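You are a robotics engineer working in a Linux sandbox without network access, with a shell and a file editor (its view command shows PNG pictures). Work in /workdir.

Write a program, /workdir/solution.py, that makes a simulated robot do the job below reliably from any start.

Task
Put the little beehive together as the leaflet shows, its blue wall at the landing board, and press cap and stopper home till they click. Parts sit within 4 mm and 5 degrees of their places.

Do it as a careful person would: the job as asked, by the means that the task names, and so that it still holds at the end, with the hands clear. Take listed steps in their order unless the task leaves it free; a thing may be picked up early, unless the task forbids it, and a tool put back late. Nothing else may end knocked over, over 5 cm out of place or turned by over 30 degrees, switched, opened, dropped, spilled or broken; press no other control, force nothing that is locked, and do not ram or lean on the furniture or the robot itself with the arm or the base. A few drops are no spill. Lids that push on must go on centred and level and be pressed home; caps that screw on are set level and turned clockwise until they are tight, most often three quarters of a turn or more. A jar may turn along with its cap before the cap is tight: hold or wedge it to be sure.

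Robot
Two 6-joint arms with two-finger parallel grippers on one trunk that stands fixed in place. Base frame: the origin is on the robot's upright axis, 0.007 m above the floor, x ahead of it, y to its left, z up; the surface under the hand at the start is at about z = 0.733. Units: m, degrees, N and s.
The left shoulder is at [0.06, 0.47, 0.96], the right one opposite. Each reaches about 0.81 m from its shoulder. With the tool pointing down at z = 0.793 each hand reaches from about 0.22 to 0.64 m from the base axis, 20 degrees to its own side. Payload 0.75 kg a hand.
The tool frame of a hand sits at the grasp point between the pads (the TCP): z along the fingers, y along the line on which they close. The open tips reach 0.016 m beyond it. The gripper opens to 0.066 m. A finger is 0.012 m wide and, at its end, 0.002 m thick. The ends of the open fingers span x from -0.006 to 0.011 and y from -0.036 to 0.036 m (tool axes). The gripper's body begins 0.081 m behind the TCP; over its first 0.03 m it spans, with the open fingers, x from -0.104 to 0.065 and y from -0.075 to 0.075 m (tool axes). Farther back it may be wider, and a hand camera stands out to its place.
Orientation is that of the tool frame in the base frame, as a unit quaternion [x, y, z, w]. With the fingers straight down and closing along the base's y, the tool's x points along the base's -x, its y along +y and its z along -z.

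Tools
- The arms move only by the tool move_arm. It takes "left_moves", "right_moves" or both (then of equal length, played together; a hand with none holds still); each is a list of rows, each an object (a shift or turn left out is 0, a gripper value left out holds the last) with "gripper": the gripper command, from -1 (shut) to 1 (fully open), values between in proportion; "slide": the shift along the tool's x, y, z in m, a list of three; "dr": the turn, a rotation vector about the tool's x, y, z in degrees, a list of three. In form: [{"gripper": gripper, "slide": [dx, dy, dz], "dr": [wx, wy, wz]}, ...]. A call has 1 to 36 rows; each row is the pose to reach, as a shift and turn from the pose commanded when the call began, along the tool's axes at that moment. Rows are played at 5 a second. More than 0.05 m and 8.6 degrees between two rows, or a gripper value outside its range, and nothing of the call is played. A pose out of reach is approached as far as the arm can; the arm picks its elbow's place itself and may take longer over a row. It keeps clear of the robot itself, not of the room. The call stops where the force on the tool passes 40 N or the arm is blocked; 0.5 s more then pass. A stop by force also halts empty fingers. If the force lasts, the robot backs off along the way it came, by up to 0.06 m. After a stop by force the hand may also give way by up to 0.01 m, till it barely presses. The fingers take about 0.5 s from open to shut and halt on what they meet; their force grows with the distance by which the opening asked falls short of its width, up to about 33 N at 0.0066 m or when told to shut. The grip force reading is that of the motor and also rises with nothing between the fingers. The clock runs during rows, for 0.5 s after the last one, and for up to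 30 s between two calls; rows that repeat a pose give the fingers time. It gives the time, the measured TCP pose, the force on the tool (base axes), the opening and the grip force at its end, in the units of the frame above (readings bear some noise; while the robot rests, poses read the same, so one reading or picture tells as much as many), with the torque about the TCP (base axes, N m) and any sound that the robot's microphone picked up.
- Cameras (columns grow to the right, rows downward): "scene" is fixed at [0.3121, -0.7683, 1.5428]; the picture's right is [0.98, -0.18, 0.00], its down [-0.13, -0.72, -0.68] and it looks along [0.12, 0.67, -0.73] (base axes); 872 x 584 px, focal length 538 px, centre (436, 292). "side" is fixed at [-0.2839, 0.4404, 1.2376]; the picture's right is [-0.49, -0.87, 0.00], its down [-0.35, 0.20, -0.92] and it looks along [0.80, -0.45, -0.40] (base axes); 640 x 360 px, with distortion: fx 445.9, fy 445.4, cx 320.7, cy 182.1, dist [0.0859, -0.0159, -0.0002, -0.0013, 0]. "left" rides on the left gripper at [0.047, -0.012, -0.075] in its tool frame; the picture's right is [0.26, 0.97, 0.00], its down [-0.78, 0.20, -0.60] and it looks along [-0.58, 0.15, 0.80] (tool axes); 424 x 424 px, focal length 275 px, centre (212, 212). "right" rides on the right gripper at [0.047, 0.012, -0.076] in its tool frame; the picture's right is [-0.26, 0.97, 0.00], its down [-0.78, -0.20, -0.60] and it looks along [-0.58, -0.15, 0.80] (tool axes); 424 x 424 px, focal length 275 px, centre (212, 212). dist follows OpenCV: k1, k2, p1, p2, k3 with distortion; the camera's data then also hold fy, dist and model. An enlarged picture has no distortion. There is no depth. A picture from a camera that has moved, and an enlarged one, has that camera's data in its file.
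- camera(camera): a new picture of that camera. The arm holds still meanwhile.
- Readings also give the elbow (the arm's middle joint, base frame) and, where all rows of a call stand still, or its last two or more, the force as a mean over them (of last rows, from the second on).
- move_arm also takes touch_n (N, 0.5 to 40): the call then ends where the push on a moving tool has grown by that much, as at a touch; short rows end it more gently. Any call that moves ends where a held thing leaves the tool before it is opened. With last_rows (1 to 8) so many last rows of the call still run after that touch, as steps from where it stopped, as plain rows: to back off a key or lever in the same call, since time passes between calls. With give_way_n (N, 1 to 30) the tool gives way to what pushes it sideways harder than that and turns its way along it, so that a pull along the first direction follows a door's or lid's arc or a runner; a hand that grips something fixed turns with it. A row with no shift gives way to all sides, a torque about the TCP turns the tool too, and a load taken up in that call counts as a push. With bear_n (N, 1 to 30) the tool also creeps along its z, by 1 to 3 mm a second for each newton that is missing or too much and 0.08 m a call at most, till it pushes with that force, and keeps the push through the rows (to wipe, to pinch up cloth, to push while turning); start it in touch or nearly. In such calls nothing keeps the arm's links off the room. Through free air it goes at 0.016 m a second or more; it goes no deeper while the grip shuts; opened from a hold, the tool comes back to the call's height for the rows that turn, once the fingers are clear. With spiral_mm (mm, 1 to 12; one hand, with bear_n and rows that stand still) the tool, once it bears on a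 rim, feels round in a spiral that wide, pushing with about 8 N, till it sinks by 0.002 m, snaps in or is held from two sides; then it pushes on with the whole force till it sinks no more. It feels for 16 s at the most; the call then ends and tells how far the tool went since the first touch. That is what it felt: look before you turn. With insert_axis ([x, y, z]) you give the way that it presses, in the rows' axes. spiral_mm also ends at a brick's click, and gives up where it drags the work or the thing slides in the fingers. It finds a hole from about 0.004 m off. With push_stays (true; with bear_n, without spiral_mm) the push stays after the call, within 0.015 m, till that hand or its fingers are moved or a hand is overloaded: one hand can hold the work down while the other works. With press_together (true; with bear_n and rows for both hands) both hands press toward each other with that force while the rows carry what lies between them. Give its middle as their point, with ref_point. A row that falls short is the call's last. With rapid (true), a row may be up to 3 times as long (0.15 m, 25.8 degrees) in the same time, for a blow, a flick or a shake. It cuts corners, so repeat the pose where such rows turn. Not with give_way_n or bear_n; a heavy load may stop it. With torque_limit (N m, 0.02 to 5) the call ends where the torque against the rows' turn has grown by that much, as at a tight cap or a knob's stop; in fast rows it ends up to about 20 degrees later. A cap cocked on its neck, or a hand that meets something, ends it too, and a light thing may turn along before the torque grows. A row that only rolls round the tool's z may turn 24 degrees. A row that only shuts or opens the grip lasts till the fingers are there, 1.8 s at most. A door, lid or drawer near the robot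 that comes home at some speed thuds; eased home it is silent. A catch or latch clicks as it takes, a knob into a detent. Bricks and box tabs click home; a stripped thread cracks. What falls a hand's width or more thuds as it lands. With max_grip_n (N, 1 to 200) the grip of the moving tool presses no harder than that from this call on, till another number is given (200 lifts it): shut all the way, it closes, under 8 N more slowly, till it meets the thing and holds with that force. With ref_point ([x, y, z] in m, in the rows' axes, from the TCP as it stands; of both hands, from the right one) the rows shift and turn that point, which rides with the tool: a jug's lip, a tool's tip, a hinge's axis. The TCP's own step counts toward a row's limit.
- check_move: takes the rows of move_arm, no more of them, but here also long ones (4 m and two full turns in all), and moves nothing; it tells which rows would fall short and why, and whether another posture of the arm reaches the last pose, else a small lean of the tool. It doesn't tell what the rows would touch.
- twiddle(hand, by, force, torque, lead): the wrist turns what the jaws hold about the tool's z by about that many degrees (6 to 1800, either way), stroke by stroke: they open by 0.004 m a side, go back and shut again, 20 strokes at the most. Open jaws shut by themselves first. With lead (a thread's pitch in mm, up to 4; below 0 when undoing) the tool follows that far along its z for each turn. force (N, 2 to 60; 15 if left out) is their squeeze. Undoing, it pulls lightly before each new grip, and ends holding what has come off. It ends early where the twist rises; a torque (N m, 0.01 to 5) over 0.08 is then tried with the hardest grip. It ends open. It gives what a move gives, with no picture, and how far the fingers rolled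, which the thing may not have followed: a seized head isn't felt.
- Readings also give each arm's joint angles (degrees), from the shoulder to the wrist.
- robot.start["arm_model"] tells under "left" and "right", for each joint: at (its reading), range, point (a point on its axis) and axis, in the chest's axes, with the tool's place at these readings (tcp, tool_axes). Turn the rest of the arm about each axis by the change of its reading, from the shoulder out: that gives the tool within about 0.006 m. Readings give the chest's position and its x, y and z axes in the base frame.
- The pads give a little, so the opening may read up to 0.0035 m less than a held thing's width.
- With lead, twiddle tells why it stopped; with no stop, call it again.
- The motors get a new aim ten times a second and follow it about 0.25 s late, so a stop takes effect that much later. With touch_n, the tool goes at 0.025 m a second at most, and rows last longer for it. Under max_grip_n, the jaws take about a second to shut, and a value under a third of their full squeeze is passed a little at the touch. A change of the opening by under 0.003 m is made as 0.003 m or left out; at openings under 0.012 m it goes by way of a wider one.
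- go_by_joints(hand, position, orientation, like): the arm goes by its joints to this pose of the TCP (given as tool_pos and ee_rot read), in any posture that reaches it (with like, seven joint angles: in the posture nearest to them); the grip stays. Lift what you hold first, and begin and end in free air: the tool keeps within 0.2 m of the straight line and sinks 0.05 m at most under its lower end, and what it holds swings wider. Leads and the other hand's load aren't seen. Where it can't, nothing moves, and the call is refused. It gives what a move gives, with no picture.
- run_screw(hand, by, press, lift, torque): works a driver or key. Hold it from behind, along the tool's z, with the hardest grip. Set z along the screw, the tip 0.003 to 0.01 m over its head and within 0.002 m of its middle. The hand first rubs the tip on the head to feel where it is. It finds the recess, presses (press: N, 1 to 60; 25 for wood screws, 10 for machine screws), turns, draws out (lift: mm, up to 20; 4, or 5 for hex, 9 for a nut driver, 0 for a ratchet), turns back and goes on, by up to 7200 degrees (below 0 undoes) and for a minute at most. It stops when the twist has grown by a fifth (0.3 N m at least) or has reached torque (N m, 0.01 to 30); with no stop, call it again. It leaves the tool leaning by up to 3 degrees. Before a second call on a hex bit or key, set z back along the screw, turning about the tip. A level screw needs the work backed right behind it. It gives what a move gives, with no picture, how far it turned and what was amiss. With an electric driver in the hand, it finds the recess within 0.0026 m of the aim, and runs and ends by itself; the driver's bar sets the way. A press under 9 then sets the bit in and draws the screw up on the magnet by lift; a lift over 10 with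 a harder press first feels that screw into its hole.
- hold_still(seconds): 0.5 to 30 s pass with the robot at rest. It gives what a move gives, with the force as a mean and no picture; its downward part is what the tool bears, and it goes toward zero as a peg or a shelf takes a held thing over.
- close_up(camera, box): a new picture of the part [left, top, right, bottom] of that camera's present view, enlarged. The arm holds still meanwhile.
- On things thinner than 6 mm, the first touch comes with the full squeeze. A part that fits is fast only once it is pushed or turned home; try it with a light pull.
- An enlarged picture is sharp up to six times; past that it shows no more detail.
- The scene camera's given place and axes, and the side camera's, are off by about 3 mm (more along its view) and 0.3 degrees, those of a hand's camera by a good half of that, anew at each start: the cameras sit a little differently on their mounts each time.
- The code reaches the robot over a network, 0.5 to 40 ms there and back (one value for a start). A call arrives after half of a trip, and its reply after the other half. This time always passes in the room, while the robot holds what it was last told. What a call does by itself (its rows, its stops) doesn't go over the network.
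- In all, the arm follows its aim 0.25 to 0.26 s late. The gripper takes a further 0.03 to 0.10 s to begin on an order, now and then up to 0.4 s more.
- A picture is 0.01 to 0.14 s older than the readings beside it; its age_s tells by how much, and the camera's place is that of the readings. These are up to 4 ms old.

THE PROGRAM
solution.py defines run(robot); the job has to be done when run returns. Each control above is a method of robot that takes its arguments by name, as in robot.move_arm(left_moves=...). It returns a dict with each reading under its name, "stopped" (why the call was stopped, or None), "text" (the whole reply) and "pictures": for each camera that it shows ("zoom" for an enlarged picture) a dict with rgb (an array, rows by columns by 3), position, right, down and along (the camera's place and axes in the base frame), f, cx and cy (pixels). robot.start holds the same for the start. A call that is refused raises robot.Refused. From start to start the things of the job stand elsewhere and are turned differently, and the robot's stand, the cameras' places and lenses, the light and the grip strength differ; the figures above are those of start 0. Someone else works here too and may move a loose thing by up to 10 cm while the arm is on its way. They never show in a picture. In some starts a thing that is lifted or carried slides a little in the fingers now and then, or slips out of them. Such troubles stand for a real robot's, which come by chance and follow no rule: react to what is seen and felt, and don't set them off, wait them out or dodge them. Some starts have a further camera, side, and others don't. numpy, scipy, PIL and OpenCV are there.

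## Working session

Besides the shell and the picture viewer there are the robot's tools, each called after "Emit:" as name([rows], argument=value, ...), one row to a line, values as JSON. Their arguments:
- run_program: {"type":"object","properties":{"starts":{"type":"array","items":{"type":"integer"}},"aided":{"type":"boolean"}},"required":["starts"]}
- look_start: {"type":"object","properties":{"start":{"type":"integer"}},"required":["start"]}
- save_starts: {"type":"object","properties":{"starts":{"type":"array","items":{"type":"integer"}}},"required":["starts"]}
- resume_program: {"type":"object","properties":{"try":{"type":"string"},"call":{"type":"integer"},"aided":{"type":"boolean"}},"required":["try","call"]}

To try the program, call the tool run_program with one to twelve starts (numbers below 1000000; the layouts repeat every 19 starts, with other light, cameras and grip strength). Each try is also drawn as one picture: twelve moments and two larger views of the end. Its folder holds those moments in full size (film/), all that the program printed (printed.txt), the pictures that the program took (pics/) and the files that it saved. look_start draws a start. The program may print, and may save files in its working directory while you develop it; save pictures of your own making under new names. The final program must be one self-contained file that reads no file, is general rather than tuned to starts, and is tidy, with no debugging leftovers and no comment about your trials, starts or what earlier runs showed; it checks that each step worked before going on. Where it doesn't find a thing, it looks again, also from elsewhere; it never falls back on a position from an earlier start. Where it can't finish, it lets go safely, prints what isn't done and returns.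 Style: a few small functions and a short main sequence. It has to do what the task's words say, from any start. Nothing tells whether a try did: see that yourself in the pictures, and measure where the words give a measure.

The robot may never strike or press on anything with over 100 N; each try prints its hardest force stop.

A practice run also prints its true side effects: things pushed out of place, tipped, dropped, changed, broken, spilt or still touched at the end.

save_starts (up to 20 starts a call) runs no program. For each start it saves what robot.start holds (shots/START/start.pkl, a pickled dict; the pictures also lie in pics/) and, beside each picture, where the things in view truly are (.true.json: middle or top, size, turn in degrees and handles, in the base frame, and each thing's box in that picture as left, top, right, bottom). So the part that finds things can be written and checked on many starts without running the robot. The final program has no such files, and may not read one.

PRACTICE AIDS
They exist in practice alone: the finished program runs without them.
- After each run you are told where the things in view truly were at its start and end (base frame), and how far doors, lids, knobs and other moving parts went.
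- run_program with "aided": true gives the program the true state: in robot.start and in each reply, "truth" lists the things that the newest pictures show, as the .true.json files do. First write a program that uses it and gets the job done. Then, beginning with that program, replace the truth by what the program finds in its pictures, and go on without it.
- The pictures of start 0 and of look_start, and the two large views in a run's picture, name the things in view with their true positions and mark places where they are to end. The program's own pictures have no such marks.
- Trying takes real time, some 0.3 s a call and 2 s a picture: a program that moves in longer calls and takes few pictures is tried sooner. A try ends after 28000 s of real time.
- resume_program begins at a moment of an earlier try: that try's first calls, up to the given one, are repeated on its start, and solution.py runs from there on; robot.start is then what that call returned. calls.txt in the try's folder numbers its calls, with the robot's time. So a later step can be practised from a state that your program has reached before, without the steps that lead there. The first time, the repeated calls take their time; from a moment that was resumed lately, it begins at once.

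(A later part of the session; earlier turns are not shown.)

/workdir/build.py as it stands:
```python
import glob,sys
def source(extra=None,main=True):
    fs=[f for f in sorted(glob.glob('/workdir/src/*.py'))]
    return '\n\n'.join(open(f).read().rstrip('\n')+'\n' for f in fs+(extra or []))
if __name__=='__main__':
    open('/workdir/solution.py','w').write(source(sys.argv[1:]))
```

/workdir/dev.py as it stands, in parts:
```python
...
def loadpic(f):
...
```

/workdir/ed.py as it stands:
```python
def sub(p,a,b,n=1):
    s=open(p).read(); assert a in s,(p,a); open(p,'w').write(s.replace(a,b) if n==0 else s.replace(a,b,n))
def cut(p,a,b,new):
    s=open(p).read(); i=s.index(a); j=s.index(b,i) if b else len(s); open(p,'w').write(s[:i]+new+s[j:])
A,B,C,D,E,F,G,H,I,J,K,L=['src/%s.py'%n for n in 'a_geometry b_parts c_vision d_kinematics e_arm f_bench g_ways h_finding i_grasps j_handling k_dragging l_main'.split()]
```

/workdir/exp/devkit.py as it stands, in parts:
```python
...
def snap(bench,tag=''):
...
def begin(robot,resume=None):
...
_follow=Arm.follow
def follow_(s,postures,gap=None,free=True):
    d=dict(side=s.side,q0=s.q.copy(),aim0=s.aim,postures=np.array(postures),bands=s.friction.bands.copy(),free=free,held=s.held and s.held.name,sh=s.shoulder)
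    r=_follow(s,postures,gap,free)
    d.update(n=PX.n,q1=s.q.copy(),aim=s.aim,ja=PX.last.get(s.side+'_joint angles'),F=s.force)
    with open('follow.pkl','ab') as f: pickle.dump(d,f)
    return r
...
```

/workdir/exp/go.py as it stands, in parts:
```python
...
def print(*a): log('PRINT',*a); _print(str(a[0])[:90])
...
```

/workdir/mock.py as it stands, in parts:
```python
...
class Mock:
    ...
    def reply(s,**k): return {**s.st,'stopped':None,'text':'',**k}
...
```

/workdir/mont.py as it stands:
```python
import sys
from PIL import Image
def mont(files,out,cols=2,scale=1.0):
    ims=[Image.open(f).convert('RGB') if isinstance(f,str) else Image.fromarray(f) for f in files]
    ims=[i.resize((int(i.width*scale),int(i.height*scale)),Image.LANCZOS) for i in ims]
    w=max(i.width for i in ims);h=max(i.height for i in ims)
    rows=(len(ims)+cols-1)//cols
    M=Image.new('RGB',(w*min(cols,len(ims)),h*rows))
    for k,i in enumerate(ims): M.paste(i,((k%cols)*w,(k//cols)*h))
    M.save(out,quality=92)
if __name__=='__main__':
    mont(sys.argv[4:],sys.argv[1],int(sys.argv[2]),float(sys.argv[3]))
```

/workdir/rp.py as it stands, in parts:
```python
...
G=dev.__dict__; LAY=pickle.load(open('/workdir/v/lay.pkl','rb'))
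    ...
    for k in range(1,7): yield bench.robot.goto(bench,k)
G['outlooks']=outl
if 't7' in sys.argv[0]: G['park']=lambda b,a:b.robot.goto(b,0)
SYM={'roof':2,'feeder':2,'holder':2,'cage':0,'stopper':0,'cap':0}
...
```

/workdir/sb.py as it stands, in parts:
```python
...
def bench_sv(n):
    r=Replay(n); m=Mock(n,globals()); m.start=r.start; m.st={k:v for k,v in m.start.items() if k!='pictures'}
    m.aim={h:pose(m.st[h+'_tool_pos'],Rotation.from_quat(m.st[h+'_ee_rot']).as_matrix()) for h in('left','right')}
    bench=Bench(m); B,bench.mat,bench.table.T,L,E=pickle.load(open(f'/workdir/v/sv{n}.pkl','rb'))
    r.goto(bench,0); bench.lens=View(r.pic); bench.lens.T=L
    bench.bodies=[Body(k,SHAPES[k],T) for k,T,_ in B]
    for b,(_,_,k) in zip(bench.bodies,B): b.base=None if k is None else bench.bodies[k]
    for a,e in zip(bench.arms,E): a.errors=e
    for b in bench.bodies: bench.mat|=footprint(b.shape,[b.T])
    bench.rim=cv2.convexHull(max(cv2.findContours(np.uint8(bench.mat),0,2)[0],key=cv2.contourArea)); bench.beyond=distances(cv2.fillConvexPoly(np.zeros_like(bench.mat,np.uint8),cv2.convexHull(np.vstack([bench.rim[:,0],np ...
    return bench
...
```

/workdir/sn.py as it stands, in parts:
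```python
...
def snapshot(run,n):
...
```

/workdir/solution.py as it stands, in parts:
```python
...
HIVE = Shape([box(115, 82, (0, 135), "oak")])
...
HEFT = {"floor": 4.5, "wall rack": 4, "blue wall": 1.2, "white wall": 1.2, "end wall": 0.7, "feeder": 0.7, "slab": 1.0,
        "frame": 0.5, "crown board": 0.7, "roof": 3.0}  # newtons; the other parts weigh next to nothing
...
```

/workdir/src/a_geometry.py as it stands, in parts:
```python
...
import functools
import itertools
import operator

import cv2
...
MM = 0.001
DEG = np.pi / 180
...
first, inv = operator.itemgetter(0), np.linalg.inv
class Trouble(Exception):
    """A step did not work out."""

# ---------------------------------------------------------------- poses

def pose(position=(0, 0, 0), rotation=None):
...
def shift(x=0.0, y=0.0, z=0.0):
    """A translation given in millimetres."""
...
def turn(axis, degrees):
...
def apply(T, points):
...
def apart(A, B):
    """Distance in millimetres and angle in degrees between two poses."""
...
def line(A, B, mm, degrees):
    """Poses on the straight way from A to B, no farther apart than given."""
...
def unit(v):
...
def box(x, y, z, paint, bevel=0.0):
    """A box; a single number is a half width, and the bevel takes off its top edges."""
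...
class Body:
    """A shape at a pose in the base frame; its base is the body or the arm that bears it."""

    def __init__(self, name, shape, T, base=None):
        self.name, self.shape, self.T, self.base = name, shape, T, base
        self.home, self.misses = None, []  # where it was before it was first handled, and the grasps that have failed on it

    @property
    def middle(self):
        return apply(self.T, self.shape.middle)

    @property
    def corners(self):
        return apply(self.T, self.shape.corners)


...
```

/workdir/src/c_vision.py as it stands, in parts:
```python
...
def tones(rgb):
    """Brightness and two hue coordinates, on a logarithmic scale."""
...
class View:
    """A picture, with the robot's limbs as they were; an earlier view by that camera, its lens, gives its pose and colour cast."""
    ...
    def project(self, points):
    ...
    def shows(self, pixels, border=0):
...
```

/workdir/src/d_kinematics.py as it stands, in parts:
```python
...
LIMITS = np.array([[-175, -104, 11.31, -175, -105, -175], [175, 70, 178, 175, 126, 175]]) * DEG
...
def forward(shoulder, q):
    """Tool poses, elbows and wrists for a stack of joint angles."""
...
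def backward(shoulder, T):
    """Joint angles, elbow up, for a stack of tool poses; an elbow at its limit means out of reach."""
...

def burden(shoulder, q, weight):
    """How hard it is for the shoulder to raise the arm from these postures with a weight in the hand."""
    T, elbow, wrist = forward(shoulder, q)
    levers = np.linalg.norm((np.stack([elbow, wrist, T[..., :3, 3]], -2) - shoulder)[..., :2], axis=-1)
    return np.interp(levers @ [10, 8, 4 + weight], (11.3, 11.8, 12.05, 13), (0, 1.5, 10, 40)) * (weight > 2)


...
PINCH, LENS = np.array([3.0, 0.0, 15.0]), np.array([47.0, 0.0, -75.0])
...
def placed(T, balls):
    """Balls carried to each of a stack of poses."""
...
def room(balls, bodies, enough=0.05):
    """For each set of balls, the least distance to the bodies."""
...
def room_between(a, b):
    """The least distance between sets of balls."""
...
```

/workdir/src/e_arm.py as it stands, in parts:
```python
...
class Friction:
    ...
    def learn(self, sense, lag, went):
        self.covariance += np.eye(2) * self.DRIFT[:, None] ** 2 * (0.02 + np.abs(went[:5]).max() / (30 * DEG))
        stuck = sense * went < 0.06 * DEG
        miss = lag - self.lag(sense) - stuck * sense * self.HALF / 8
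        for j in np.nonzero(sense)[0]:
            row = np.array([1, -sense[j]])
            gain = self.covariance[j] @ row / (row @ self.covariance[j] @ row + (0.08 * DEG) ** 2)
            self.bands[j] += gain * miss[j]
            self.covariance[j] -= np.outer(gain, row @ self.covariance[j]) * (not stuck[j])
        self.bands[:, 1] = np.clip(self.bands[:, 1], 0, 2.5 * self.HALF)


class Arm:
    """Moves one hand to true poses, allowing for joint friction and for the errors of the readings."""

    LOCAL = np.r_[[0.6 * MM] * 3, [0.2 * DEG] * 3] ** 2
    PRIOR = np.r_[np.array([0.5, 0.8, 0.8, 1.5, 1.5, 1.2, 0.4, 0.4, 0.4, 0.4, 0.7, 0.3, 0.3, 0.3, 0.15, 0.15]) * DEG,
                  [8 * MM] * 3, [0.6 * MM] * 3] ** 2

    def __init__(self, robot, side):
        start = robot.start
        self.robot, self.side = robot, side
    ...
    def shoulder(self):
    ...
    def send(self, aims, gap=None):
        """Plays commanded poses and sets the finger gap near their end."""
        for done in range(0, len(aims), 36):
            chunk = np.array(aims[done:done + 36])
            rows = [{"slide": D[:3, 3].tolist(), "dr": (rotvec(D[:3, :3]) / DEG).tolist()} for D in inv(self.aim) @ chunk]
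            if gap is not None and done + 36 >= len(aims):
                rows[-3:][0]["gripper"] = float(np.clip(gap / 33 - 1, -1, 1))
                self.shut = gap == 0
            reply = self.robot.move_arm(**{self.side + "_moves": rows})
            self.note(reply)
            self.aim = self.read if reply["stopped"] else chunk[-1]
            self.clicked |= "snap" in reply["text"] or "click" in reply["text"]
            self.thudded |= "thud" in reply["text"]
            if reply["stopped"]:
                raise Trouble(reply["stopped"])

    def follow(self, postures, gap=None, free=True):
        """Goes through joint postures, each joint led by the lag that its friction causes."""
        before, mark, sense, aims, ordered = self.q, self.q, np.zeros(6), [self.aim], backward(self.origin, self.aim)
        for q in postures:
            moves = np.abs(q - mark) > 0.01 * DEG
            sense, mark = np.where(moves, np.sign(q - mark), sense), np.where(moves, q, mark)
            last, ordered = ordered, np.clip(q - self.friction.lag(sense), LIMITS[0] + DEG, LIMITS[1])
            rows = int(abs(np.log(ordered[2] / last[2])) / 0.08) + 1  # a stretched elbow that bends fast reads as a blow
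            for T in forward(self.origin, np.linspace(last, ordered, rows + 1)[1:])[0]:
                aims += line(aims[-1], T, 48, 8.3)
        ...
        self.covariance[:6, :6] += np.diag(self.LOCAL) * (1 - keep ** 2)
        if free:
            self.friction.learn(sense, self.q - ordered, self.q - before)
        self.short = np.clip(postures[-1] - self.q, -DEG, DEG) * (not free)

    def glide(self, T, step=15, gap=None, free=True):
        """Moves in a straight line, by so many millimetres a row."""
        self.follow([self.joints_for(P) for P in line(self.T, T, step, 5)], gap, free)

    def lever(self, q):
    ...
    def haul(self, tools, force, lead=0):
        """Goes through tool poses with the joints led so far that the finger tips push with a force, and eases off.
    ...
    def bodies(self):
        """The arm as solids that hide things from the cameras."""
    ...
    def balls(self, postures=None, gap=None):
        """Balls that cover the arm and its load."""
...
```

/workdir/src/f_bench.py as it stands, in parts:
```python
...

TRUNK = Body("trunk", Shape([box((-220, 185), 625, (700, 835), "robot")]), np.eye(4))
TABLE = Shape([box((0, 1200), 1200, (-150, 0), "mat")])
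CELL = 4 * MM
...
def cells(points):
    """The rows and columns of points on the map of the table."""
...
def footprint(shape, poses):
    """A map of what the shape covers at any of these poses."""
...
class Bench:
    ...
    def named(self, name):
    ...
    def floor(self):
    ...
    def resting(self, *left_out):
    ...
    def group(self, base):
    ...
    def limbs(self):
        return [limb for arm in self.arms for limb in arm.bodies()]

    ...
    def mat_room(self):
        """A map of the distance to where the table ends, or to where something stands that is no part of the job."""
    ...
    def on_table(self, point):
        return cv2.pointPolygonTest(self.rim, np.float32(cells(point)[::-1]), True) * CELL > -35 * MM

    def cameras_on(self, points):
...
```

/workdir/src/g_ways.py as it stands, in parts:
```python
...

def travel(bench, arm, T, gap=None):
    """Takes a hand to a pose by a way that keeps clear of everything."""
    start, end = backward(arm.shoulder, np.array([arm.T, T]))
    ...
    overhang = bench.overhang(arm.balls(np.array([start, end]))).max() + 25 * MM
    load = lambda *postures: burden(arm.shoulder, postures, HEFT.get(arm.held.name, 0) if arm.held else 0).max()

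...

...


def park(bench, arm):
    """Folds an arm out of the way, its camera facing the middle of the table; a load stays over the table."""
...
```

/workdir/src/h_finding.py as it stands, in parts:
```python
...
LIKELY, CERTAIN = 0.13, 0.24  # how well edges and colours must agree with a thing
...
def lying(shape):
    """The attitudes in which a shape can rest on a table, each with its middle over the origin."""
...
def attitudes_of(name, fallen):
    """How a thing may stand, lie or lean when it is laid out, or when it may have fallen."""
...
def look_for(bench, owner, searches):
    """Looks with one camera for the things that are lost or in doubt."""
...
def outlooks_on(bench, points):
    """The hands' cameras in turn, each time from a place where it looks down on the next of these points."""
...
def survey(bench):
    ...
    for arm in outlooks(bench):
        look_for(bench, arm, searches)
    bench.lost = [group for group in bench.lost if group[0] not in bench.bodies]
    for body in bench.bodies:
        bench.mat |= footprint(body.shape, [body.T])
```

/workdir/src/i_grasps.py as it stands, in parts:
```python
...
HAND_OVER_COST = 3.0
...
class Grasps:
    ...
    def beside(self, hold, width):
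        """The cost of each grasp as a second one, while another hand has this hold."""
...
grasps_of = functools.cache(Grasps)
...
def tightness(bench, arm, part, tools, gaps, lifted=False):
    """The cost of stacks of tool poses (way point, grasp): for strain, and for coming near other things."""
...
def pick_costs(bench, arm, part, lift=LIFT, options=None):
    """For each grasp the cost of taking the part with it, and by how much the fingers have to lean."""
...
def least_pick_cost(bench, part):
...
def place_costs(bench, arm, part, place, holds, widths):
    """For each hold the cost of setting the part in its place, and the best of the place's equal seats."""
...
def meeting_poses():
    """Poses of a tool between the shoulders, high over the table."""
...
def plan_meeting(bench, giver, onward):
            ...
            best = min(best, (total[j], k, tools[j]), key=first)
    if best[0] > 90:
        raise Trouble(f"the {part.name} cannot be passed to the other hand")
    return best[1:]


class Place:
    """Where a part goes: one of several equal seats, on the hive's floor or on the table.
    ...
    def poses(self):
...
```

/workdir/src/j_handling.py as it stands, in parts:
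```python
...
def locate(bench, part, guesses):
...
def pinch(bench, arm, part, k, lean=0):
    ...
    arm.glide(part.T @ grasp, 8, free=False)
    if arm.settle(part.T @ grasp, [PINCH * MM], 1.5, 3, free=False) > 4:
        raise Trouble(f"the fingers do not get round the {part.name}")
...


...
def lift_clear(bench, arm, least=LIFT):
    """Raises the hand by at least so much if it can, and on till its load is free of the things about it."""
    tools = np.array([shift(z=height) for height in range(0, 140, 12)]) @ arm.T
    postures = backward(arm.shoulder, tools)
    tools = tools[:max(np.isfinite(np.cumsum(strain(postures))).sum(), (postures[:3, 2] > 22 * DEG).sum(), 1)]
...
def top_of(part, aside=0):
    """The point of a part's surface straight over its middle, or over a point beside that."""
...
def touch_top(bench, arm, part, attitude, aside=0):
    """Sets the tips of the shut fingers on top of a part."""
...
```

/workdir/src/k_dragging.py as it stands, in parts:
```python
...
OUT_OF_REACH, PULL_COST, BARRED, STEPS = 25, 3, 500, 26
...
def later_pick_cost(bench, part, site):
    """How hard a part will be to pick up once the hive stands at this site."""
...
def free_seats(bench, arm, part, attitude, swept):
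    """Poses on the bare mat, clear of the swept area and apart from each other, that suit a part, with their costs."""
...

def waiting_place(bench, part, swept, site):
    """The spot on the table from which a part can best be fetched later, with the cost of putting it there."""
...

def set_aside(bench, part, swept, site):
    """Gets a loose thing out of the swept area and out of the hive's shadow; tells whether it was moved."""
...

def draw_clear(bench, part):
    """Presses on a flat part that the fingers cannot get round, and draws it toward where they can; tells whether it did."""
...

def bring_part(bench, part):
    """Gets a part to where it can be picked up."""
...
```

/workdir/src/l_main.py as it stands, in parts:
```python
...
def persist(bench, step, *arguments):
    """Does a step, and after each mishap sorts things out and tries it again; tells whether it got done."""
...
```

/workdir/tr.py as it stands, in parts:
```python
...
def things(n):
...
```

```bash
cd /workdir && export OMP_NUM_THREADS=1 OPENBLAS_NUM_THREADS=1 && head -22 src/a_geometry.py && grep -n -A8 "^def line" src/a_geometry.py && cat > /tmp/e.py <<'E'
from ed import *
sub(A,'import itertools\n','import itertools\nimport re\n')
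cut(D,'def burden(','# ------','''def shoulder_torque(shoulder, q, weight):
    """What the shoulder bears (N m) at these postures with a weight in the hand."""
    T, elbow, wrist = forward(shoulder, q)
    return np.linalg.norm((np.stack([elbow, wrist, T[..., :3, 3]], -2) - shoulder)[..., :2], axis=-1) @ [10, 8, 4 + weight]


def burden(shoulder, q, weight):
    """How hard it is to raise the arm from these postures with a weight in the hand."""
    return np.interp(shoulder_torque(shoulder, q, weight), (11.3, 11.8, 12.05, 13), (0, 1.5, 10, 40)) * (weight > 2)


''')
cut(E,'    DRIFT =','        stuck =','''    DRIFT = np.array([[0.08, 0.2, 0.25, 0.15, 0.2, 0.1], [0.01, 0.07, 0.04, 0.02, 0.02, 0.02]]).T * DEG

    def __init__(self):
        self.bands = np.c_[np.zeros(6), self.HALF]
        self.covariance = np.eye(2) * np.c_[np.full(6, DEG), self.HALF / 2][:, None] ** 2

    def lag(self, sense, torque):
        """How far the joints trail their commands, when they turn forward (1), back (-1) or are to rest (0).

        The shoulder's band sinks and widens with the torque on it.
        """
        sag = 0.157 * (torque - 4) - 0.069 * (torque - 7) * sense[1]
        return self.bands[:, 0] - sense * self.bands[:, 1] + np.eye(6)[1] * sag * DEG

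    def learn(self, sense, miss, went):
        self.covariance += np.eye(2) * self.DRIFT[:, None] ** 2 * (0.02 + np.abs(went[:5]).max() / (30 * DEG))
''')
sub(E,'miss = lag - self.lag(sense) - stuck * sense * self.HALF / 8','miss = np.clip(miss, -1.5 * DEG, 1.5 * DEG) - stuck * sense * self.HALF / 8')
sub(E,'''    @property
    def lens(self):''','''    @property
    def load(self):
        return HEFT.get(self.held.name, 0) if self.held else 0

    @property
    def lens(self):''')
cut(E,'            self.aim = self.read if reply','    def follow','''            self.clicked |= "snap" in reply["text"] or "click" in reply["text"]
            self.thudded |= "thud" in reply["text"]
            self.aim = self.read if reply["stopped"] else last_command([self.aim, *chunk], reply["text"])
            if reply["stopped"] or np.greater(apart(self.aim, chunk[-1]), (8, 2)).any():
                raise Trouble(reply["stopped"] or f"the {self.side} hand falls short")

''')
sub(E,'''class Arm:
''','''def last_command(poses, text):
    """Where the command has got to on its way through some poses, by what the robot tells of a row that fell short."""
    if not (short := re.search(r"\\(row (\\d+):.*?short by ([\\d.]+) m and ([\\d.]+) degrees", text)):
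        return poses[-1]
    goal, before, missing = poses[int(short[1])], poses[int(short[1]) - 1], np.array([float(short[2]) / MM, float(short[3])])
    return min(line(goal, before, 0.5, 0.1), key=lambda T: np.abs(missing - apart(T, goal)).sum())


class Arm:
''')
sub(E,'''            last, ordered = ordered, np.clip(q - self.friction.lag(sense), LIMITS[0] + DEG, LIMITS[1])
''','''            lag = self.friction.lag(sense, shoulder_torque(self.origin, q, self.load))
            last, ordered = ordered, np.clip(q - lag, LIMITS[0] + DEG, LIMITS[1])
''')
sub(E,'''        if free:
            self.friction.learn(sense, self.q - ordered, self.q - before)
        self.short = np.clip(postures[-1] - self.q, -DEG, DEG) * (not free)
''','''        self.short = np.clip(postures[-1] - self.q, -DEG, DEG) * (not free)
        if free and np.linalg.norm(self.force) > 20 and apart(self.read, forward(self.origin, postures[-1])[0])[0] > 20:
            raise Trouble(f"the {self.side} hand has met something")
        if free:
            self.friction.learn(sense, self.q - ordered - lag, self.q - before)
''')
sub(G,'''def travel(bench, arm, T, gap=None):
    """Takes a hand''','''def wend(bench, arm, T, gap=None):
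    """Takes a hand''')
sub(G,'burden(arm.shoulder, postures, HEFT.get(arm.held.name, 0) if arm.held else 0)','burden(arm.shoulder, postures, arm.load)')
cut(G,'def park(','','''def park(bench, arm, *coming):
    """Folds an arm out of the other's way and of its coming postures; the camera faces the table, and a load stays over it."""
    other, outward = bench.other(arm), np.sign(arm.shoulder[1])
    posture = np.array([-22, 12, 72, 0, 85, 0] if arm.held else [-66 * outward, -13, 103, 0, 72, 0])
    postures = (posture + outward * np.outer((0, 18, 36, 55), np.eye(6)[0])) * DEG
    spare = room_between(arm.balls(postures), other.balls(np.array([other.q, *coming])).reshape(-1, 4))
    posture = postures[np.argmax(np.minimum(spare, 40 * MM))]
    if np.abs(arm.q - posture).max() > 10 * DEG:
        wend(bench, arm, forward(arm.shoulder, posture)[0])


def travel(bench, arm, T, gap=None):
    """Takes a hand to a pose; the other arm, if idle, makes room for it to work there."""
    other, coming = bench.other(arm), backward(arm.shoulder, np.array([T, T @ shift(z=50), shift(z=50) @ T, shift(z=100) @ T]))
    if not other.held and room_between(arm.balls(coming), other.balls()).min() < 30 * MM:
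        park(bench, other, *coming)
    wend(bench, arm, T, gap)
''')
sub(J,'''    tools = np.array([shift(z=height) for height in range(0, 140, 12)]) @ arm.T
''','''    if arm.held and (under := TRUNK.shape.high + 8 * MM - arm.held.corners.min(0))[::2].min() > 0:
        arm.glide(pose((under[0], 0, 3 * MM)) @ arm.T, 6, free=False)  # the trunk overhangs the table
    tools = np.array([shift(z=height) for height in range(0, 140, 12)]) @ arm.T
''')
sub(J,'[PINCH * MM], 1.5, 3, free=False) > 4','[PINCH * MM], 1.5, 4, free=False) > 4')
cut(K,'def waiting_place(','def set_aside','''def possible_holds(bench, arm, part):
    """The holds that an arm can get on a part, from the table or by hand-overs, with their widths and costs."""
    grasps, holder = grasps_of(part.name), part.base
    if holder not in bench.arms:
        return grasps.T, grasps.width, pick_costs(bench, arm, part)[0]
    costs = HAND_OVER_COST * (1 + len(part.misses)) + grasps.beside(holder.hold, holder.gap)
    if arm is not holder:
        return grasps.T, grasps.width, costs
    costs = HAND_OVER_COST + (costs[:, None] + grasps.pairs).min(0)
    return np.vstack([[arm.hold], grasps.T]), np.r_[arm.gap, grasps.width], np.r_[0, costs]


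def resting_attitudes(bench, part):
    """How a part may be put on the table, each with its cost; at the worst, as it hangs in the hand."""
    attitudes = [(max(lying(part.shape), key=lambda T: T[2, :3] @ part.T[2, :3]), 0), (attitudes_of(part.name, fallen=False)[0], 0)]
    if part.base in bench.arms:
        hanging = Body(part.name, part.shape, turn("y", 180) @ inv(part.base.hold))
        attitudes.append((pose(-np.r_[hanging.middle[:2], hanging.corners[:, 2].min()]) @ hanging.T, 20))
    return attitudes


def waiting_place(bench, part, swept, site):
    """The spot on the table from which a part can best be fetched later, with the cost of putting it there."""
    best, held = (np.inf, None), part.base in bench.arms
    builder = min(bench.arms, key=lambda arm: np.linalg.norm(arm.shoulder - site[:3, 3]))
    for arm in sorted(bench.arms, key=lambda arm: (arm is not part.base, arm is not builder)):
        holds, widths, picks = possible_holds(bench, arm, part)
        picks += HAND_OVER_COST * (arm is not builder)
        few = picks < picks.min() + (20 if held else 6)
        for attitude, price in resting_attitudes(bench, part):
            for cost, seat in free_seats(bench, arm, part, attitude, swept):
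                if cost + price + picks.min() < best[0]:
                    place = Place(part.name, [seat], entry=10)
                    cost += price + (picks[few] + place_costs(bench, arm, part, place, holds[few], widths[few])[0]).min()
                    if cost < best[0]:
                        later = later_pick_cost(bench, Body(part.name, part.shape, seat), site)
                        best = min(best, (cost + (min(later, BARRED) if held else later), place), key=first)
    return best


''')
sub(I,'''    if best[0] > 90:
''','''    if best[0] > 90:
        part.misses.append(giver.hold)
''')
E
PYTHONPATH=$PYTHONPATH:/workdir python3 /tmp/e.py; cat /tmp/s1.txt /tmp/s2.txt | cut -c1-230 | sed 's/\] \[[^]]*\] \[[^]]*\]/]/; s/ z \[.*//'
```

```text
"""Assembles the little beehive with two arms.

Every part is known as a few convex solids. Their edges are fitted to the pictures, which tells
where the parts and the hands truly are; grasps and ways are planned on the same solids.
"""
import copy
import functools
import itertools
import operator

import cv2
import numpy as np
from scipy.spatial import ConvexHull
from scipy.spatial.transform import Rotation

MM = 0.001
DEG = np.pi / 180
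UP = np.array([0.0, 0.0, 1.0])
first, inv = operator.itemgetter(0), np.linalg.inv


class Trouble(Exception):
79:def line(A, B, mm, degrees):
80-    """Poses on the straight way from A to B, no farther apart than given."""
81-    n = int(max(np.divide(apart(A, B), (mm, degrees)))) + 1
82-    return [nudged(A, offset(A, B) * k / n) for k in range(1, n + 1)]
83-
84-
85-def unit(v):
86-    return v / (np.linalg.norm(v, axis=-1, keepdims=True) + 1e-12)
87-
0 32s 77 [-5 -1  1] flo 42|roo 55|cro 61|hol 45|gre 40|yel3 27|sto3 27|wal4 30|fra4 47|fee*4 69 (9mm 1d)|cag4 37|cap4 25 []
    false []
1 50s 80 [ 0  0 -2] roo 53|cro 50|yel 40|cap 28|sto3 28|flo4 41|wal4 37|fra4 52|hol4 40|fee*4 72 (7mm 0d)|gre4 45|cag4 35 []
    false [('holder', 32, np.False_)]
10 28s 81 [ 1  2 -3] flo 47|roo 61|cro 51|wal 35|hol 38|yel 34|cag 42|gre3 42|sto3 26|fra4 55|fee*4 75 (8mm 0d)|cap7 22 []
    false [('floor', 13, np.False_)]
11 47s 80 [-1  0 -3] flo 47|roo 47|wal 40|yel 42|sto 36|cro3 45|cap3 35|fra4 38|hol4 41|fee*4 53|gre4 44|cag4 43 []
    false []
```

```bash
cd /workdir && export OMP_NUM_THREADS=1 OPENBLAS_NUM_THREADS=1 && cat > /tmp/e.py <<'E'
from ed import *
sub(J,'''TRUNK.shape.high + 8 * MM - arm.held.corners.min(0))[::2].min() > 0:
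        arm.glide(pose((under[0], 0, 3 * MM)) @ arm.T''','''TRUNK.shape.high - arm.held.corners.min(0))[::2].min() > 0:
        arm.glide(shift(under[0] / MM + 8, 0, 3) @ arm.T''')
sub(H,'''        look_for(bench, arm, searches)
    bench.lost = [group for group in bench.lost if group[0] not in bench.bodies]
    for body''','''        look_for(bench, arm, searches)
    for arm in outlooks_on(bench, (search.body.middle for search in 2 * searches if search.merit < CERTAIN)):
        look_for(bench, arm, searches)
    bench.lost = [group for group in bench.lost if group[0] not in bench.bodies]
    for body''')
sub(F,'''        return cv2.pointPolygonTest(self.rim, np.float32(cells(point)[::-1]), True) * CELL > -35 * MM
''','''        in_trunk = (np.abs(point) < TRUNK.shape.high - 20 * MM)[:2].all()
        return cv2.pointPolygonTest(self.rim, np.float32(cells(point)[::-1]), True) * CELL > -35 * MM and not in_trunk
''')
sub('rp.py',"G['outlooks']=outl\n","G['outlooks']=outl; G['outlooks_on']=lambda *a:()\n")
E
PYTHONPATH=$PYTHONPATH:/workdir python3 /tmp/e.py; cat > /tmp/e.py <<'E'
from sn import *
b=snapshot('042_start144',166); arm=b.arms[1]; part=arm.held
for m in (0,5):
    part.misses=[arm.hold]*m
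    t=time.time(); c,p=waiting_place(b,part,footprint(HIVE,[b.floor.T]),b.floor.T); print(c,p.seats[0].round(2),time.time()-t)
import json
X={}
for n in range(95):
    for t in things(n): X.setdefault(t['name'],[]).append(t['centre'][0])
print({k:np.sort(v)[:3].round(3).tolist() for k,v in X.items()})
E
PYTHONPATH=$PYTHONPATH:/workdir python3 /tmp/e.py; sleep 240;  cat /tmp/s1.txt /tmp/s2.txt | cut -c1-230 | sed 's/\] \[[^]]*\] \[[^]]*\]/]/; s/ z \[.*//; s/np.False_/F/g' | grep -v "false \[\]"
```

```text
7.47337878689852 [[-0.6  0.8  0.   0.5]
 [-0.8 -0.6  0.  -0.7]
 [ 0.   0.   1.   0.7]
 [ 0.   0.   0.   1. ]] 1.5211610794067383
21.2129398017251 [[-0.6  0.5 -0.6  0.5]
 [-0.8 -0.4  0.5 -0.7]
 [-0.   0.8  0.6  0.8]
 [ 0.   0.   0.   1. ]] 0.9628801345825195
{'hive floor': [0.492, 0.497, 0.507], 'blue front wall': [0.494, 0.525, 0.534], 'white back wall': [0.543, 0.574, 0.583], 'end wall': [0.407, 0.439, 0.446], 'yellow entrance slide': [0.221, 0.273, 0.276], 'green vent slide': [0.281, 0.291, 0.304], 'comb frame': [0.275, 0.282, 0.289], 'black feeder': [0.303, 0.308, 0.316], 'sugar slab': [0.304, 0.307, 0.314], 'crown board': [0.162, 0.229, 0.243], 'queen cage': [0.235, 0.25, 0.25], 'hive roof': [0.374, 0.397, 0.413]}
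0 32s 77 [-5 -1  1] flo 42|roo 55|cro 61|hol 45|gre 40|yel3 27|sto3 27|wal4 30|fra4 47|fee*4 69 (9mm 1d)|cag4 37|cap4 25 []
1 50s 80 [ 0  0 -2] roo 53|cro 50|yel 40|cap 28|sto3 28|flo4 41|wal4 37|fra4 52|hol4 40|fee*4 72 (7mm 0d)|gre4 45|cag4 35 []
    false [('holder', 32, F)]
2 33s 69 [-3  2 -4] flo 46|wal 43|hol 42|yel 42|gre 44|cag 43|roo3 43|cro3 50|sto3 38|cap3 29|fra4 38|fee*4 70 (6mm 0d) []
3 35s 69 [ 4 -2 -2] flo 45|roo 51|cro 52|wal 32|hol 44|cag 49|sto 33|cap 28|yel3 34|fra4 38|fee4 32|gre*4 39 []
4 31s 64 [  4   4 -13] flo 44|roo 55|cro 58|hol 43|yel 41 (4mm 2d)|gre 51|sto 32|cag3 41|cap3 26|wal4 37|fra4 56|fee*4 75 []
5 28s 69 [-9 -2 -6] flo 45|roo 52|cro 52|wal 40|yel 48|gre 42|cag 43|sto 35|cap 33|hol3 40|fra4 40|fee4 32 (5mm 1d) []
6 33s 68 [0 3 0] flo 44|roo 56|cro 59|wal 38|hol 43|yel 42|cag 51|sto 34|cap 33|gre3 43|fra4 54|fee*4 73 []
7 33s 69 [ 0  2 -9] flo 46|roo 57|cro 58|hol 40|yel 39|gre 37 (4mm 19d)|cag 37|sto3 32|cap3 25|wal4 38|fra4 53|fee*4 69 (6mm 0d) []
8 28s 77 [-2  2 -2] flo 43|roo 52|cro 58|yel 37|gre 42|cag 40|sto 35|cap 32|hol3 42|wal4 44|fra4 52|fee*4 70 (7mm 1d) []
9 24s 66 [ 5 -1  0] flo 45|roo 53|cro 53|wal 41|yel 42|gre 49|cag 43|fra4 37|hol4 43|fee4 33|sto4 24|cap7 20 []
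10 28s 81 [ 1  2 -3] flo 47|roo 61|cro 51|wal 35|hol 38|yel 34|cag 42|gre3 42|sto3 26|fra4 55|fee*4 75 (8mm 0d)|cap7 22 []
    false [('floor', 13, F)]
11 47s 80 [-1  0 -3] flo 47|roo 47|wal 40|yel 42|sto 36|cro3 45|cap3 35|fra4 38|hol4 41|fee*4 53|gre4 44|cag4 43 []
12 37s 62 [ 5 -6  4] flo 40|roo 47|yel 30|gre 37|cag 42|cap 31|cro3 46|hol3 35|sto3 31|wal4 26|fra4 31|fee*4 44 []
    false [('yellow slide', 14, F)]
13 36s 73 [ 0  0 -5] flo 44|roo 59|cro 50|hol 32|gre 51|cag 40|sto 33|cap 34|fra4 52|yel4 31|wal5 39|fee5 39 []
14 31s 67 [-3  2 -4] flo 43|roo 61|cro 56|wal 39|hol 43|gre 37|cag 40|sto 37|cap 35|yel3 45|fra4 56|fee*4 78 (5mm 0d) []
15 40s 73 [ 3  1 -3] flo 45|roo 46|gre 37|cro3 32|hol3 33|cag3 33|wal4 32|yel4 31|sto4 28|cap4 26|fra5 38|fee*5 43 []
    false [('holder', 9, F), ('cage', 9, F)]
16 31s 66 [-4  1  2] flo 47|roo 53|cro 59|wal 39|hol 41|gre 46|sto 35|cap 34|yel3 37|fra4 54|fee*4 70|cag4 39 []
17 33s 69 [-1  3 -6] flo 42|roo 49|cro 52|hol 39|gre 42|cag* 70|sto 36|cap 33|wal4 25|fra4 41|fee*4 68 (7mm 0d)|yel4 24 (6mm 5d) []
18 30s 76 [ 4 -4  1] flo 45|roo 54|cro 46|wal 30|sto 34|fra4 40|fee*4 52 (4mm 0d)|yel4 44 (2mm 3d)|gre4 41|cag4 37|hol5 42|cap7 33 []
    false [('holder', 9, F)]
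```

```bash
cd /workdir && export OMP_NUM_THREADS=1 OPENBLAS_NUM_THREADS=1 && sed -i 's/TRUNK.shape.high - 20 \* MM/TRUNK.shape.high - 35 * MM/' src/f_bench.py && cat > /tmp/e.py <<'E'
from dev import *
N=[n for n in range(95) for t in things(n) if t['name']=='crown board' and t['centre'][0]<0.28]
print([(n,[t['centre'] for t in things(n) if t['name']=='crown board']) for n in N])
n=[n for n in range(95) for t in things(n) if t['name']=='crown board' and t['centre'][0]<0.2][0]
Image.open(glob.glob(f'shots/{n}/pics/*scene.png')[0]).convert('RGB').save('v/a.jpg')
E
PYTHONPATH=$PYTHONPATH:/workdir python3 /tmp/e.py; sed -i 's/bench.lens=View(r.pic); bench.lens.T=L/bench.lens=View(r.pic); bench.lens.T=L; [setattr(a.view,"cast",0) for a in bench.arms]/' sb.py; ./mk 2 12
```

```text
[(11, [[0.243, -0.262, 0.751]]), (22, [[0.253, -0.294, 0.742]]), (30, [[0.243, -0.262, 0.758]]), (37, [[0.229, -0.237, 0.751]]), (53, [[0.275, -0.494, 0.744]]), (68, [[0.243, -0.262, 0.75]]), (72, [[0.275, -0.494, 0.748]]), (77, [[0.162, -0.333, 0.742]]), (87, [[0.243, -0.262, 0.756]]), (91, [[0.275, -0.494, 0.748]])]
missing []
missing []
```

View /workdir/v/a.jpg

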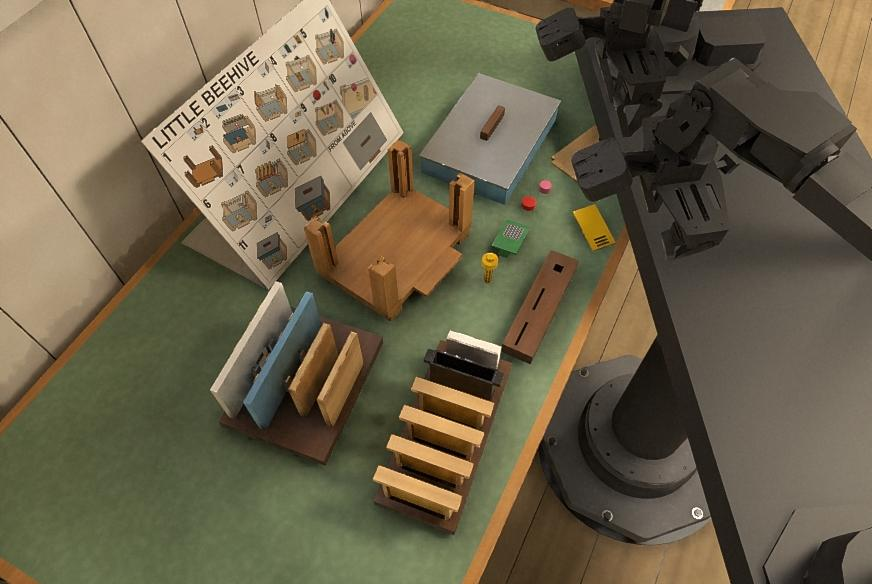

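```bash
cd /workdir && export OMP_NUM_THREADS=1 OPENBLAS_NUM_THREADS=1 && cat > /tmp/e.py <<'E'
from dev import *
import lk
def draw(v):
    im=v.rgb.copy()
    for (x,z),c in (((185,835),(255,0,255)),((175,825),(0,255,255)),((175,800),(255,255,0))):
        P=np.linspace([x,-620,z],[x,620,z],120)*MM; px,d=v.project(P)
        for p in px[(d>0.02)&v.shows(px)]: cv2.circle(im,tuple(map(int,p)),1,c,-1)
    return cv2.resize(np.uint8(255*(im/255)**0.7),(436,292) if im.shape[1]>500 else (436,436),interpolation=cv2.INTER_AREA)
ims=[draw(View(loadpic(glob.glob(f'shots/{n}/pics/*{c}.png')[0]))) for n,c in ((77,'scene'),(0,'scene'),(3,'scene'),(77,'right'),(0,'right'),(3,'left'))]
mont(ims,'v/a.jpg',3,1)
E
PYTHONPATH=$PYTHONPATH:/workdir python3 /tmp/e.py
```

```text
(no output)
```

View /workdir/v/a.jpg

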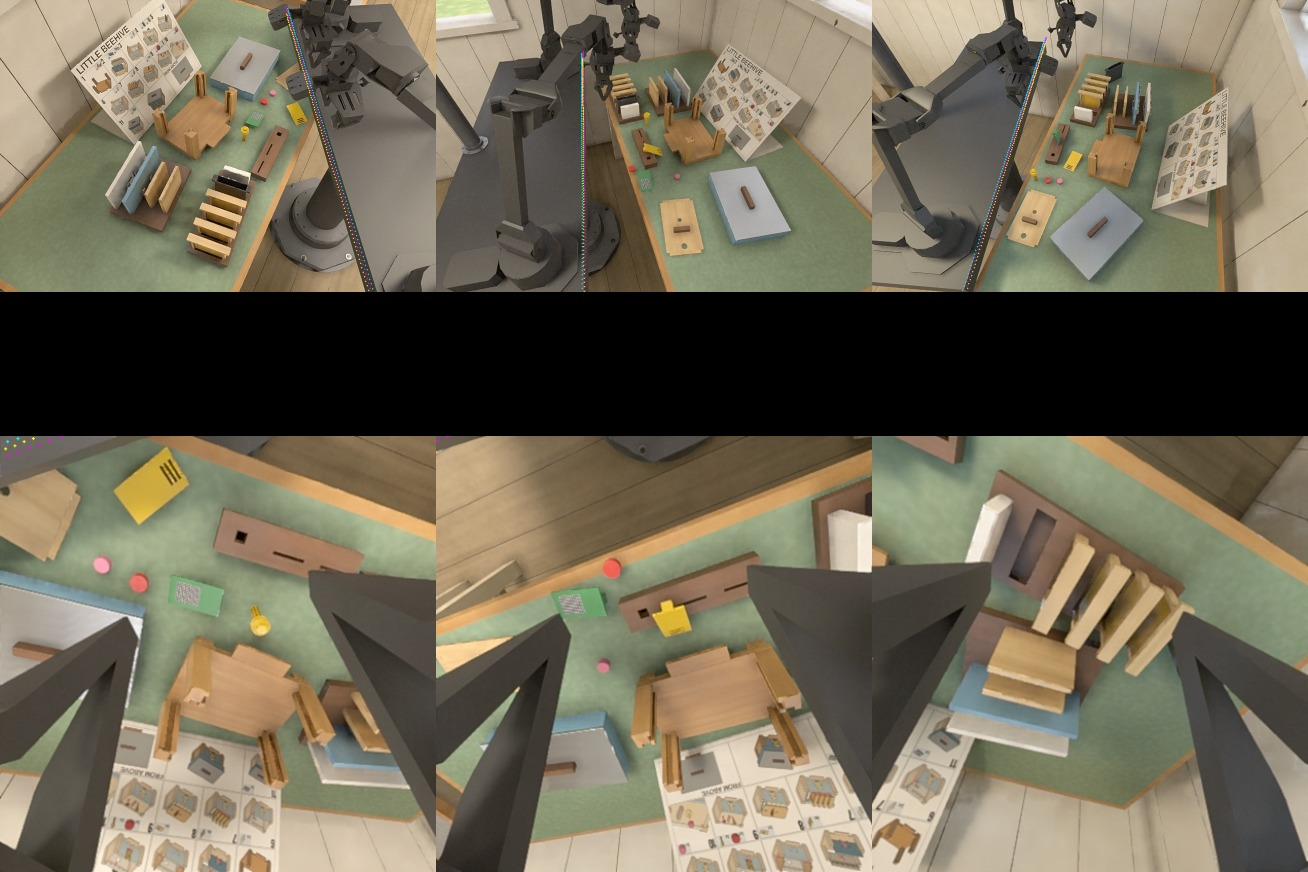

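```bash
cd /workdir && export OMP_NUM_THREADS=1 OPENBLAS_NUM_THREADS=1 && cat > /tmp/e.py <<'E'
from dev import *
X,Z=np.arange(160,205,1.),np.arange(750,860,2.); acc=np.zeros((len(X),len(Z)))
P=np.stack(np.meshgrid(X,np.linspace(-550,550,40),Z,indexing='ij'),-1)*MM
for n in range(95):
  for c in ('scene','right'):
    v=View(loadpic(glob.glob(f'shots/{n}/pics/*{c}.png')[0])); g=np.hypot(cv2.Sobel(v.tones[...,0],-1,1,0),cv2.Sobel(v.tones[...,0],-1,0,1))
    px,d=v.project(P); s=cv2.remap(np.minimum(g,0.6),np.float32(px.reshape(len(X),-1,2)),None,1).reshape(d.shape)*(d>0.05); acc+=s.mean(1)
from scipy.ndimage import maximum_filter
for i,j in sorted(zip(*np.nonzero(acc==maximum_filter(acc,5))),key=lambda t:-acc[t])[:5]: print(X[i],Z[j],acc[i,j])
Image.fromarray(cv2.resize(np.uint8(255*(acc-acc.min())/np.ptp(acc)).T[::-1],None,fx=6,fy=6,interpolation=0)).save('v/a.jpg')
E
PYTHONPATH=$PYTHONPATH:/workdir python3 /tmp/e.py
```

```text
179.0 834.0 28.385636237217113
178.0 770.0 27.17322345636785
183.0 780.0 25.81542300491128
191.0 852.0 23.51585626800079
196.0 798.0 22.379367581219412
```

```bash
cd /workdir && export OMP_NUM_THREADS=1 OPENBLAS_NUM_THREADS=1 && cat > /tmp/e.py <<'E'
from ed import *
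sub(F,'box((-220, 185), 625, (700, 835), "robot")','box((-220, 183), 625, (768, 835), "robot")')
sub(F,'return [limb for arm in self.arms for limb in arm.bodies()]','return [TRUNK, *(limb for arm in self.arms for limb in arm.bodies())]')
cut(K,'def draw_clear(','def bring_part','''def clearing_step(bench, part):
    """The shift over the mat after which a part can best be picked up; None if that gains too little."""
    others, mat, ends = bench.resting(part), bench.mat_room(), [(least_pick_cost(bench, part) - PULL_COST / bench.urgency, None)]
    for length, angle in itertools.product((25, 45, 70, 110), range(0, 360, 30)):
        way = np.array(line(part.T, shift(*turn("z", angle)[:3, 0] * length) @ part.T, 5, 5))
        spare = room(placed(np.array([part.T, *way]), part.shape.balls), others, 5 * MM)
        if spare.min() > spare[0] - MM and mat[cells(apply(way[-1], part.shape.middle))] > 15:
            moved = Body(part.name, part.shape, way[-1])
            ends.append((later_pick_cost(bench, moved, bench.floor.T) + length / 100, way[-1] @ inv(part.T)))
    return min(ends, key=first)[1]


def draw_clear(bench, part):
    """Presses on a flat part that the fingers cannot get round, and draws it toward where they can; tells whether it did."""
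    if (step := clearing_step(bench, part)) is None:
        return False
    course, weight = unit(step[:3, 3]), HEFT.get(part.name, 0)
    rim = 1 / np.abs(course @ part.T[:3, :3] / (part.shape.high - part.shape.middle)).max()
    for aside in np.outer((max(part.shape.radius - 0.1, 0), 0.5 * rim, 0.85 * rim), course):
        tools = np.array([pose(top_of(part, aside), T[:3, :3]) @ shift(*-PINCH) for T in meeting_poses()[:300]])
        costs = np.array([tightness(bench, arm, part, np.array([tools, step @ tools, shift(z=30) @ tools]), np.zeros(len(tools)))
                          for arm in bench.arms]) + 5 * (1 + tools[:, 2, 2])
        if np.isfinite(costs.min()):
            arm = bench.arms[costs.min(1).argmin()]
            park(bench, bench.other(arm))
            touch_top(bench, arm, part, tools[costs.min(0).argmin(), :3, :3], aside)
            arm.haul([step @ arm.T], (7 + 3.5 * weight) * (0.3 * course - [0, 0, 1]))
            arm.glide(shift(z=30) @ arm.T)
            locate(bench, part, [*line(part.T, step @ part.T, 12, 5)[::-1], part.T])
            return True
    return False


''')
E
PYTHONPATH=$PYTHONPATH:/workdir python3 /tmp/e.py; cat > exp/crown.py <<'E'
def _crown(bench):
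    part=bench.named('crown board')[0]; bring_part(bench,part); set_aside(bench,part,footprint(HIVE,[bench.floor.T]),bench.floor.T)
def run(robot):
    bench=begin(robot)
    persist(bench,survey); snap(bench,'SURVEYED'); persist(bench,_crown); snap(bench,'END')
E
./mk 5 9; python3 build.py exp/devkit.py exp/go.py exp/crown.py
```

```text
missing []
missing []
```

Emit:
run_program(starts=[77,37], aided=true)

```text
start 77: the program ran to its end; ended at 67 s after 89 calls; force stops 0; side effects: none; picture: runs/043_start77/film.png
truly, at the start (base frame, m): hive floor middle [0.557, -0.117, 0.798], turned -131.0 degrees; blue front wall middle [0.731, 0.097, 0.789], turned -115.0 degrees; white back wall middle [0.777, 0.076, 0.789], turned -115.0 degrees; end wall middle [0.69, 0.117, 0.789], turned -115.0 degrees; end wall middle [0.652, 0.134, 0.789], turned -115.0 degrees; yellow entrance slide middle [0.221, -0.15, 0.734], turned 18.0 degrees; green vent slide middle [0.367, -0.139, 0.734], turned 153.0 degrees; comb frame middle [0.554, 0.302, 0.779], turned -115.0 degrees; comb frame middle [0.535, 0.262, 0.779], turned -115.0 degrees; comb frame middle [0.517, 0.222, 0.779], turned -115.0 degrees; comb frame middle [0.499, 0.182, 0.779], turned -115.0 degrees; black feeder middle [0.479, 0.139, 0.779], turned -115.0 degrees; sugar slab middle [0.46, 0.098, 0.774], turned -115.0 degrees; crown board middle [0.162, -0.333, 0.742], turned -142.0 degrees; queen cage middle [0.417, -0.058, 0.765], turned 120.0 degrees; hive roof middle [0.374, -0.369, 0.764], turned -122.0 degrees
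truly, at the end (base frame, m): hive floor middle [0.557, -0.117, 0.798], turned -131.0 degrees; blue front wall middle [0.731, 0.097, 0.789], turned -115.0 degrees; white back wall middle [0.777, 0.076, 0.789], turned -115.0 degrees; end wall middle [0.69, 0.117, 0.789], turned -115.0 degrees; end wall middle [0.652, 0.134, 0.789], turned -115.0 degrees; yellow entrance slide middle [0.221, -0.15, 0.734], turned 18.0 degrees; green vent slide middle [0.367, -0.139, 0.734], turned 153.0 degrees; comb frame middle [0.554, 0.302, 0.779], turned -115.0 degrees; comb frame middle [0.535, 0.262, 0.779], turned -115.0 degrees; comb frame middle [0.517, 0.222, 0.779], turned -115.0 degrees; comb frame middle [0.499, 0.182, 0.779], turned -115.0 degrees; black feeder middle [0.479, 0.139, 0.779], turned -115.0 degrees; sugar slab middle [0.46, 0.098, 0.774], turned -115.0 degrees; crown board middle [0.162, -0.333, 0.742], turned -142.0 degrees; queen cage middle [0.417, -0.058, 0.765], turned 120.0 degrees; hive roof middle [0.374, -0.369, 0.764], turned -122.0 degrees

start 37: the program ran to its end; ended at 100 s after 130 calls; force stops 0; side effects: none; picture: runs/043_start37/film.png
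truly, at the start (base frame, m): hive floor middle [0.546, -0.104, 0.807], turned -125.0 degrees; blue front wall middle [0.785, 0.129, 0.798], turned -115.0 degrees; white back wall middle [0.83, 0.108, 0.798], turned -115.0 degrees; end wall middle [0.743, 0.148, 0.798], turned -115.0 degrees; end wall middle [0.705, 0.166, 0.798], turned -115.0 degrees; yellow entrance slide middle [0.436, 0.137, 0.758], turned -15.0 degrees; green vent slide middle [0.509, 0.114, 0.743], turned -2.0 degrees; comb frame middle [0.675, 0.366, 0.788], turned -125.0 degrees; comb frame middle [0.649, 0.33, 0.788], turned -125.0 degrees; comb frame middle [0.624, 0.294, 0.788], turned -125.0 degrees; comb frame middle [0.599, 0.258, 0.788], turned -125.0 degrees; black feeder middle [0.571, 0.22, 0.788], turned -125.0 degrees; sugar slab middle [0.545, 0.182, 0.784], turned -125.0 degrees; crown board middle [0.229, -0.237, 0.751], turned -113.0 degrees; queen cage middle [0.395, 0.098, 0.775], turned -177.0 degrees; hive roof middle [0.397, -0.457, 0.774], turned -148.0 degrees
truly, at the end (base frame, m): hive floor middle [0.546, -0.104, 0.807], turned -125.0 degrees; blue front wall middle [0.785, 0.129, 0.798], turned -115.0 degrees; white back wall middle [0.83, 0.108, 0.798], turned -115.0 degrees; end wall middle [0.743, 0.148, 0.798], turned -115.0 degrees; end wall middle [0.705, 0.166, 0.798], turned -115.0 degrees; yellow entrance slide middle [0.436, 0.137, 0.758], turned -15.0 degrees; green vent slide middle [0.509, 0.114, 0.743], turned -2.0 degrees; comb frame middle [0.675, 0.366, 0.788], turned -125.0 degrees; comb frame middle [0.649, 0.33, 0.788], turned -125.0 degrees; comb frame middle [0.624, 0.294, 0.788], turned -125.0 degrees; comb frame middle [0.599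, 0.258, 0.788], turned -125.0 degrees; black feeder middle [0.571, 0.22, 0.788], turned -125.0 degrees; sugar slab middle [0.545, 0.182, 0.784], turned -125.0 degrees; crown board middle [0.279, -0.228, 0.751], turned -113.0 degrees; queen cage middle [0.395, 0.098, 0.775], turned -177.0 degrees; hive roof middle [0.397, -0.457, 0.774], turned -148.0 degrees
```

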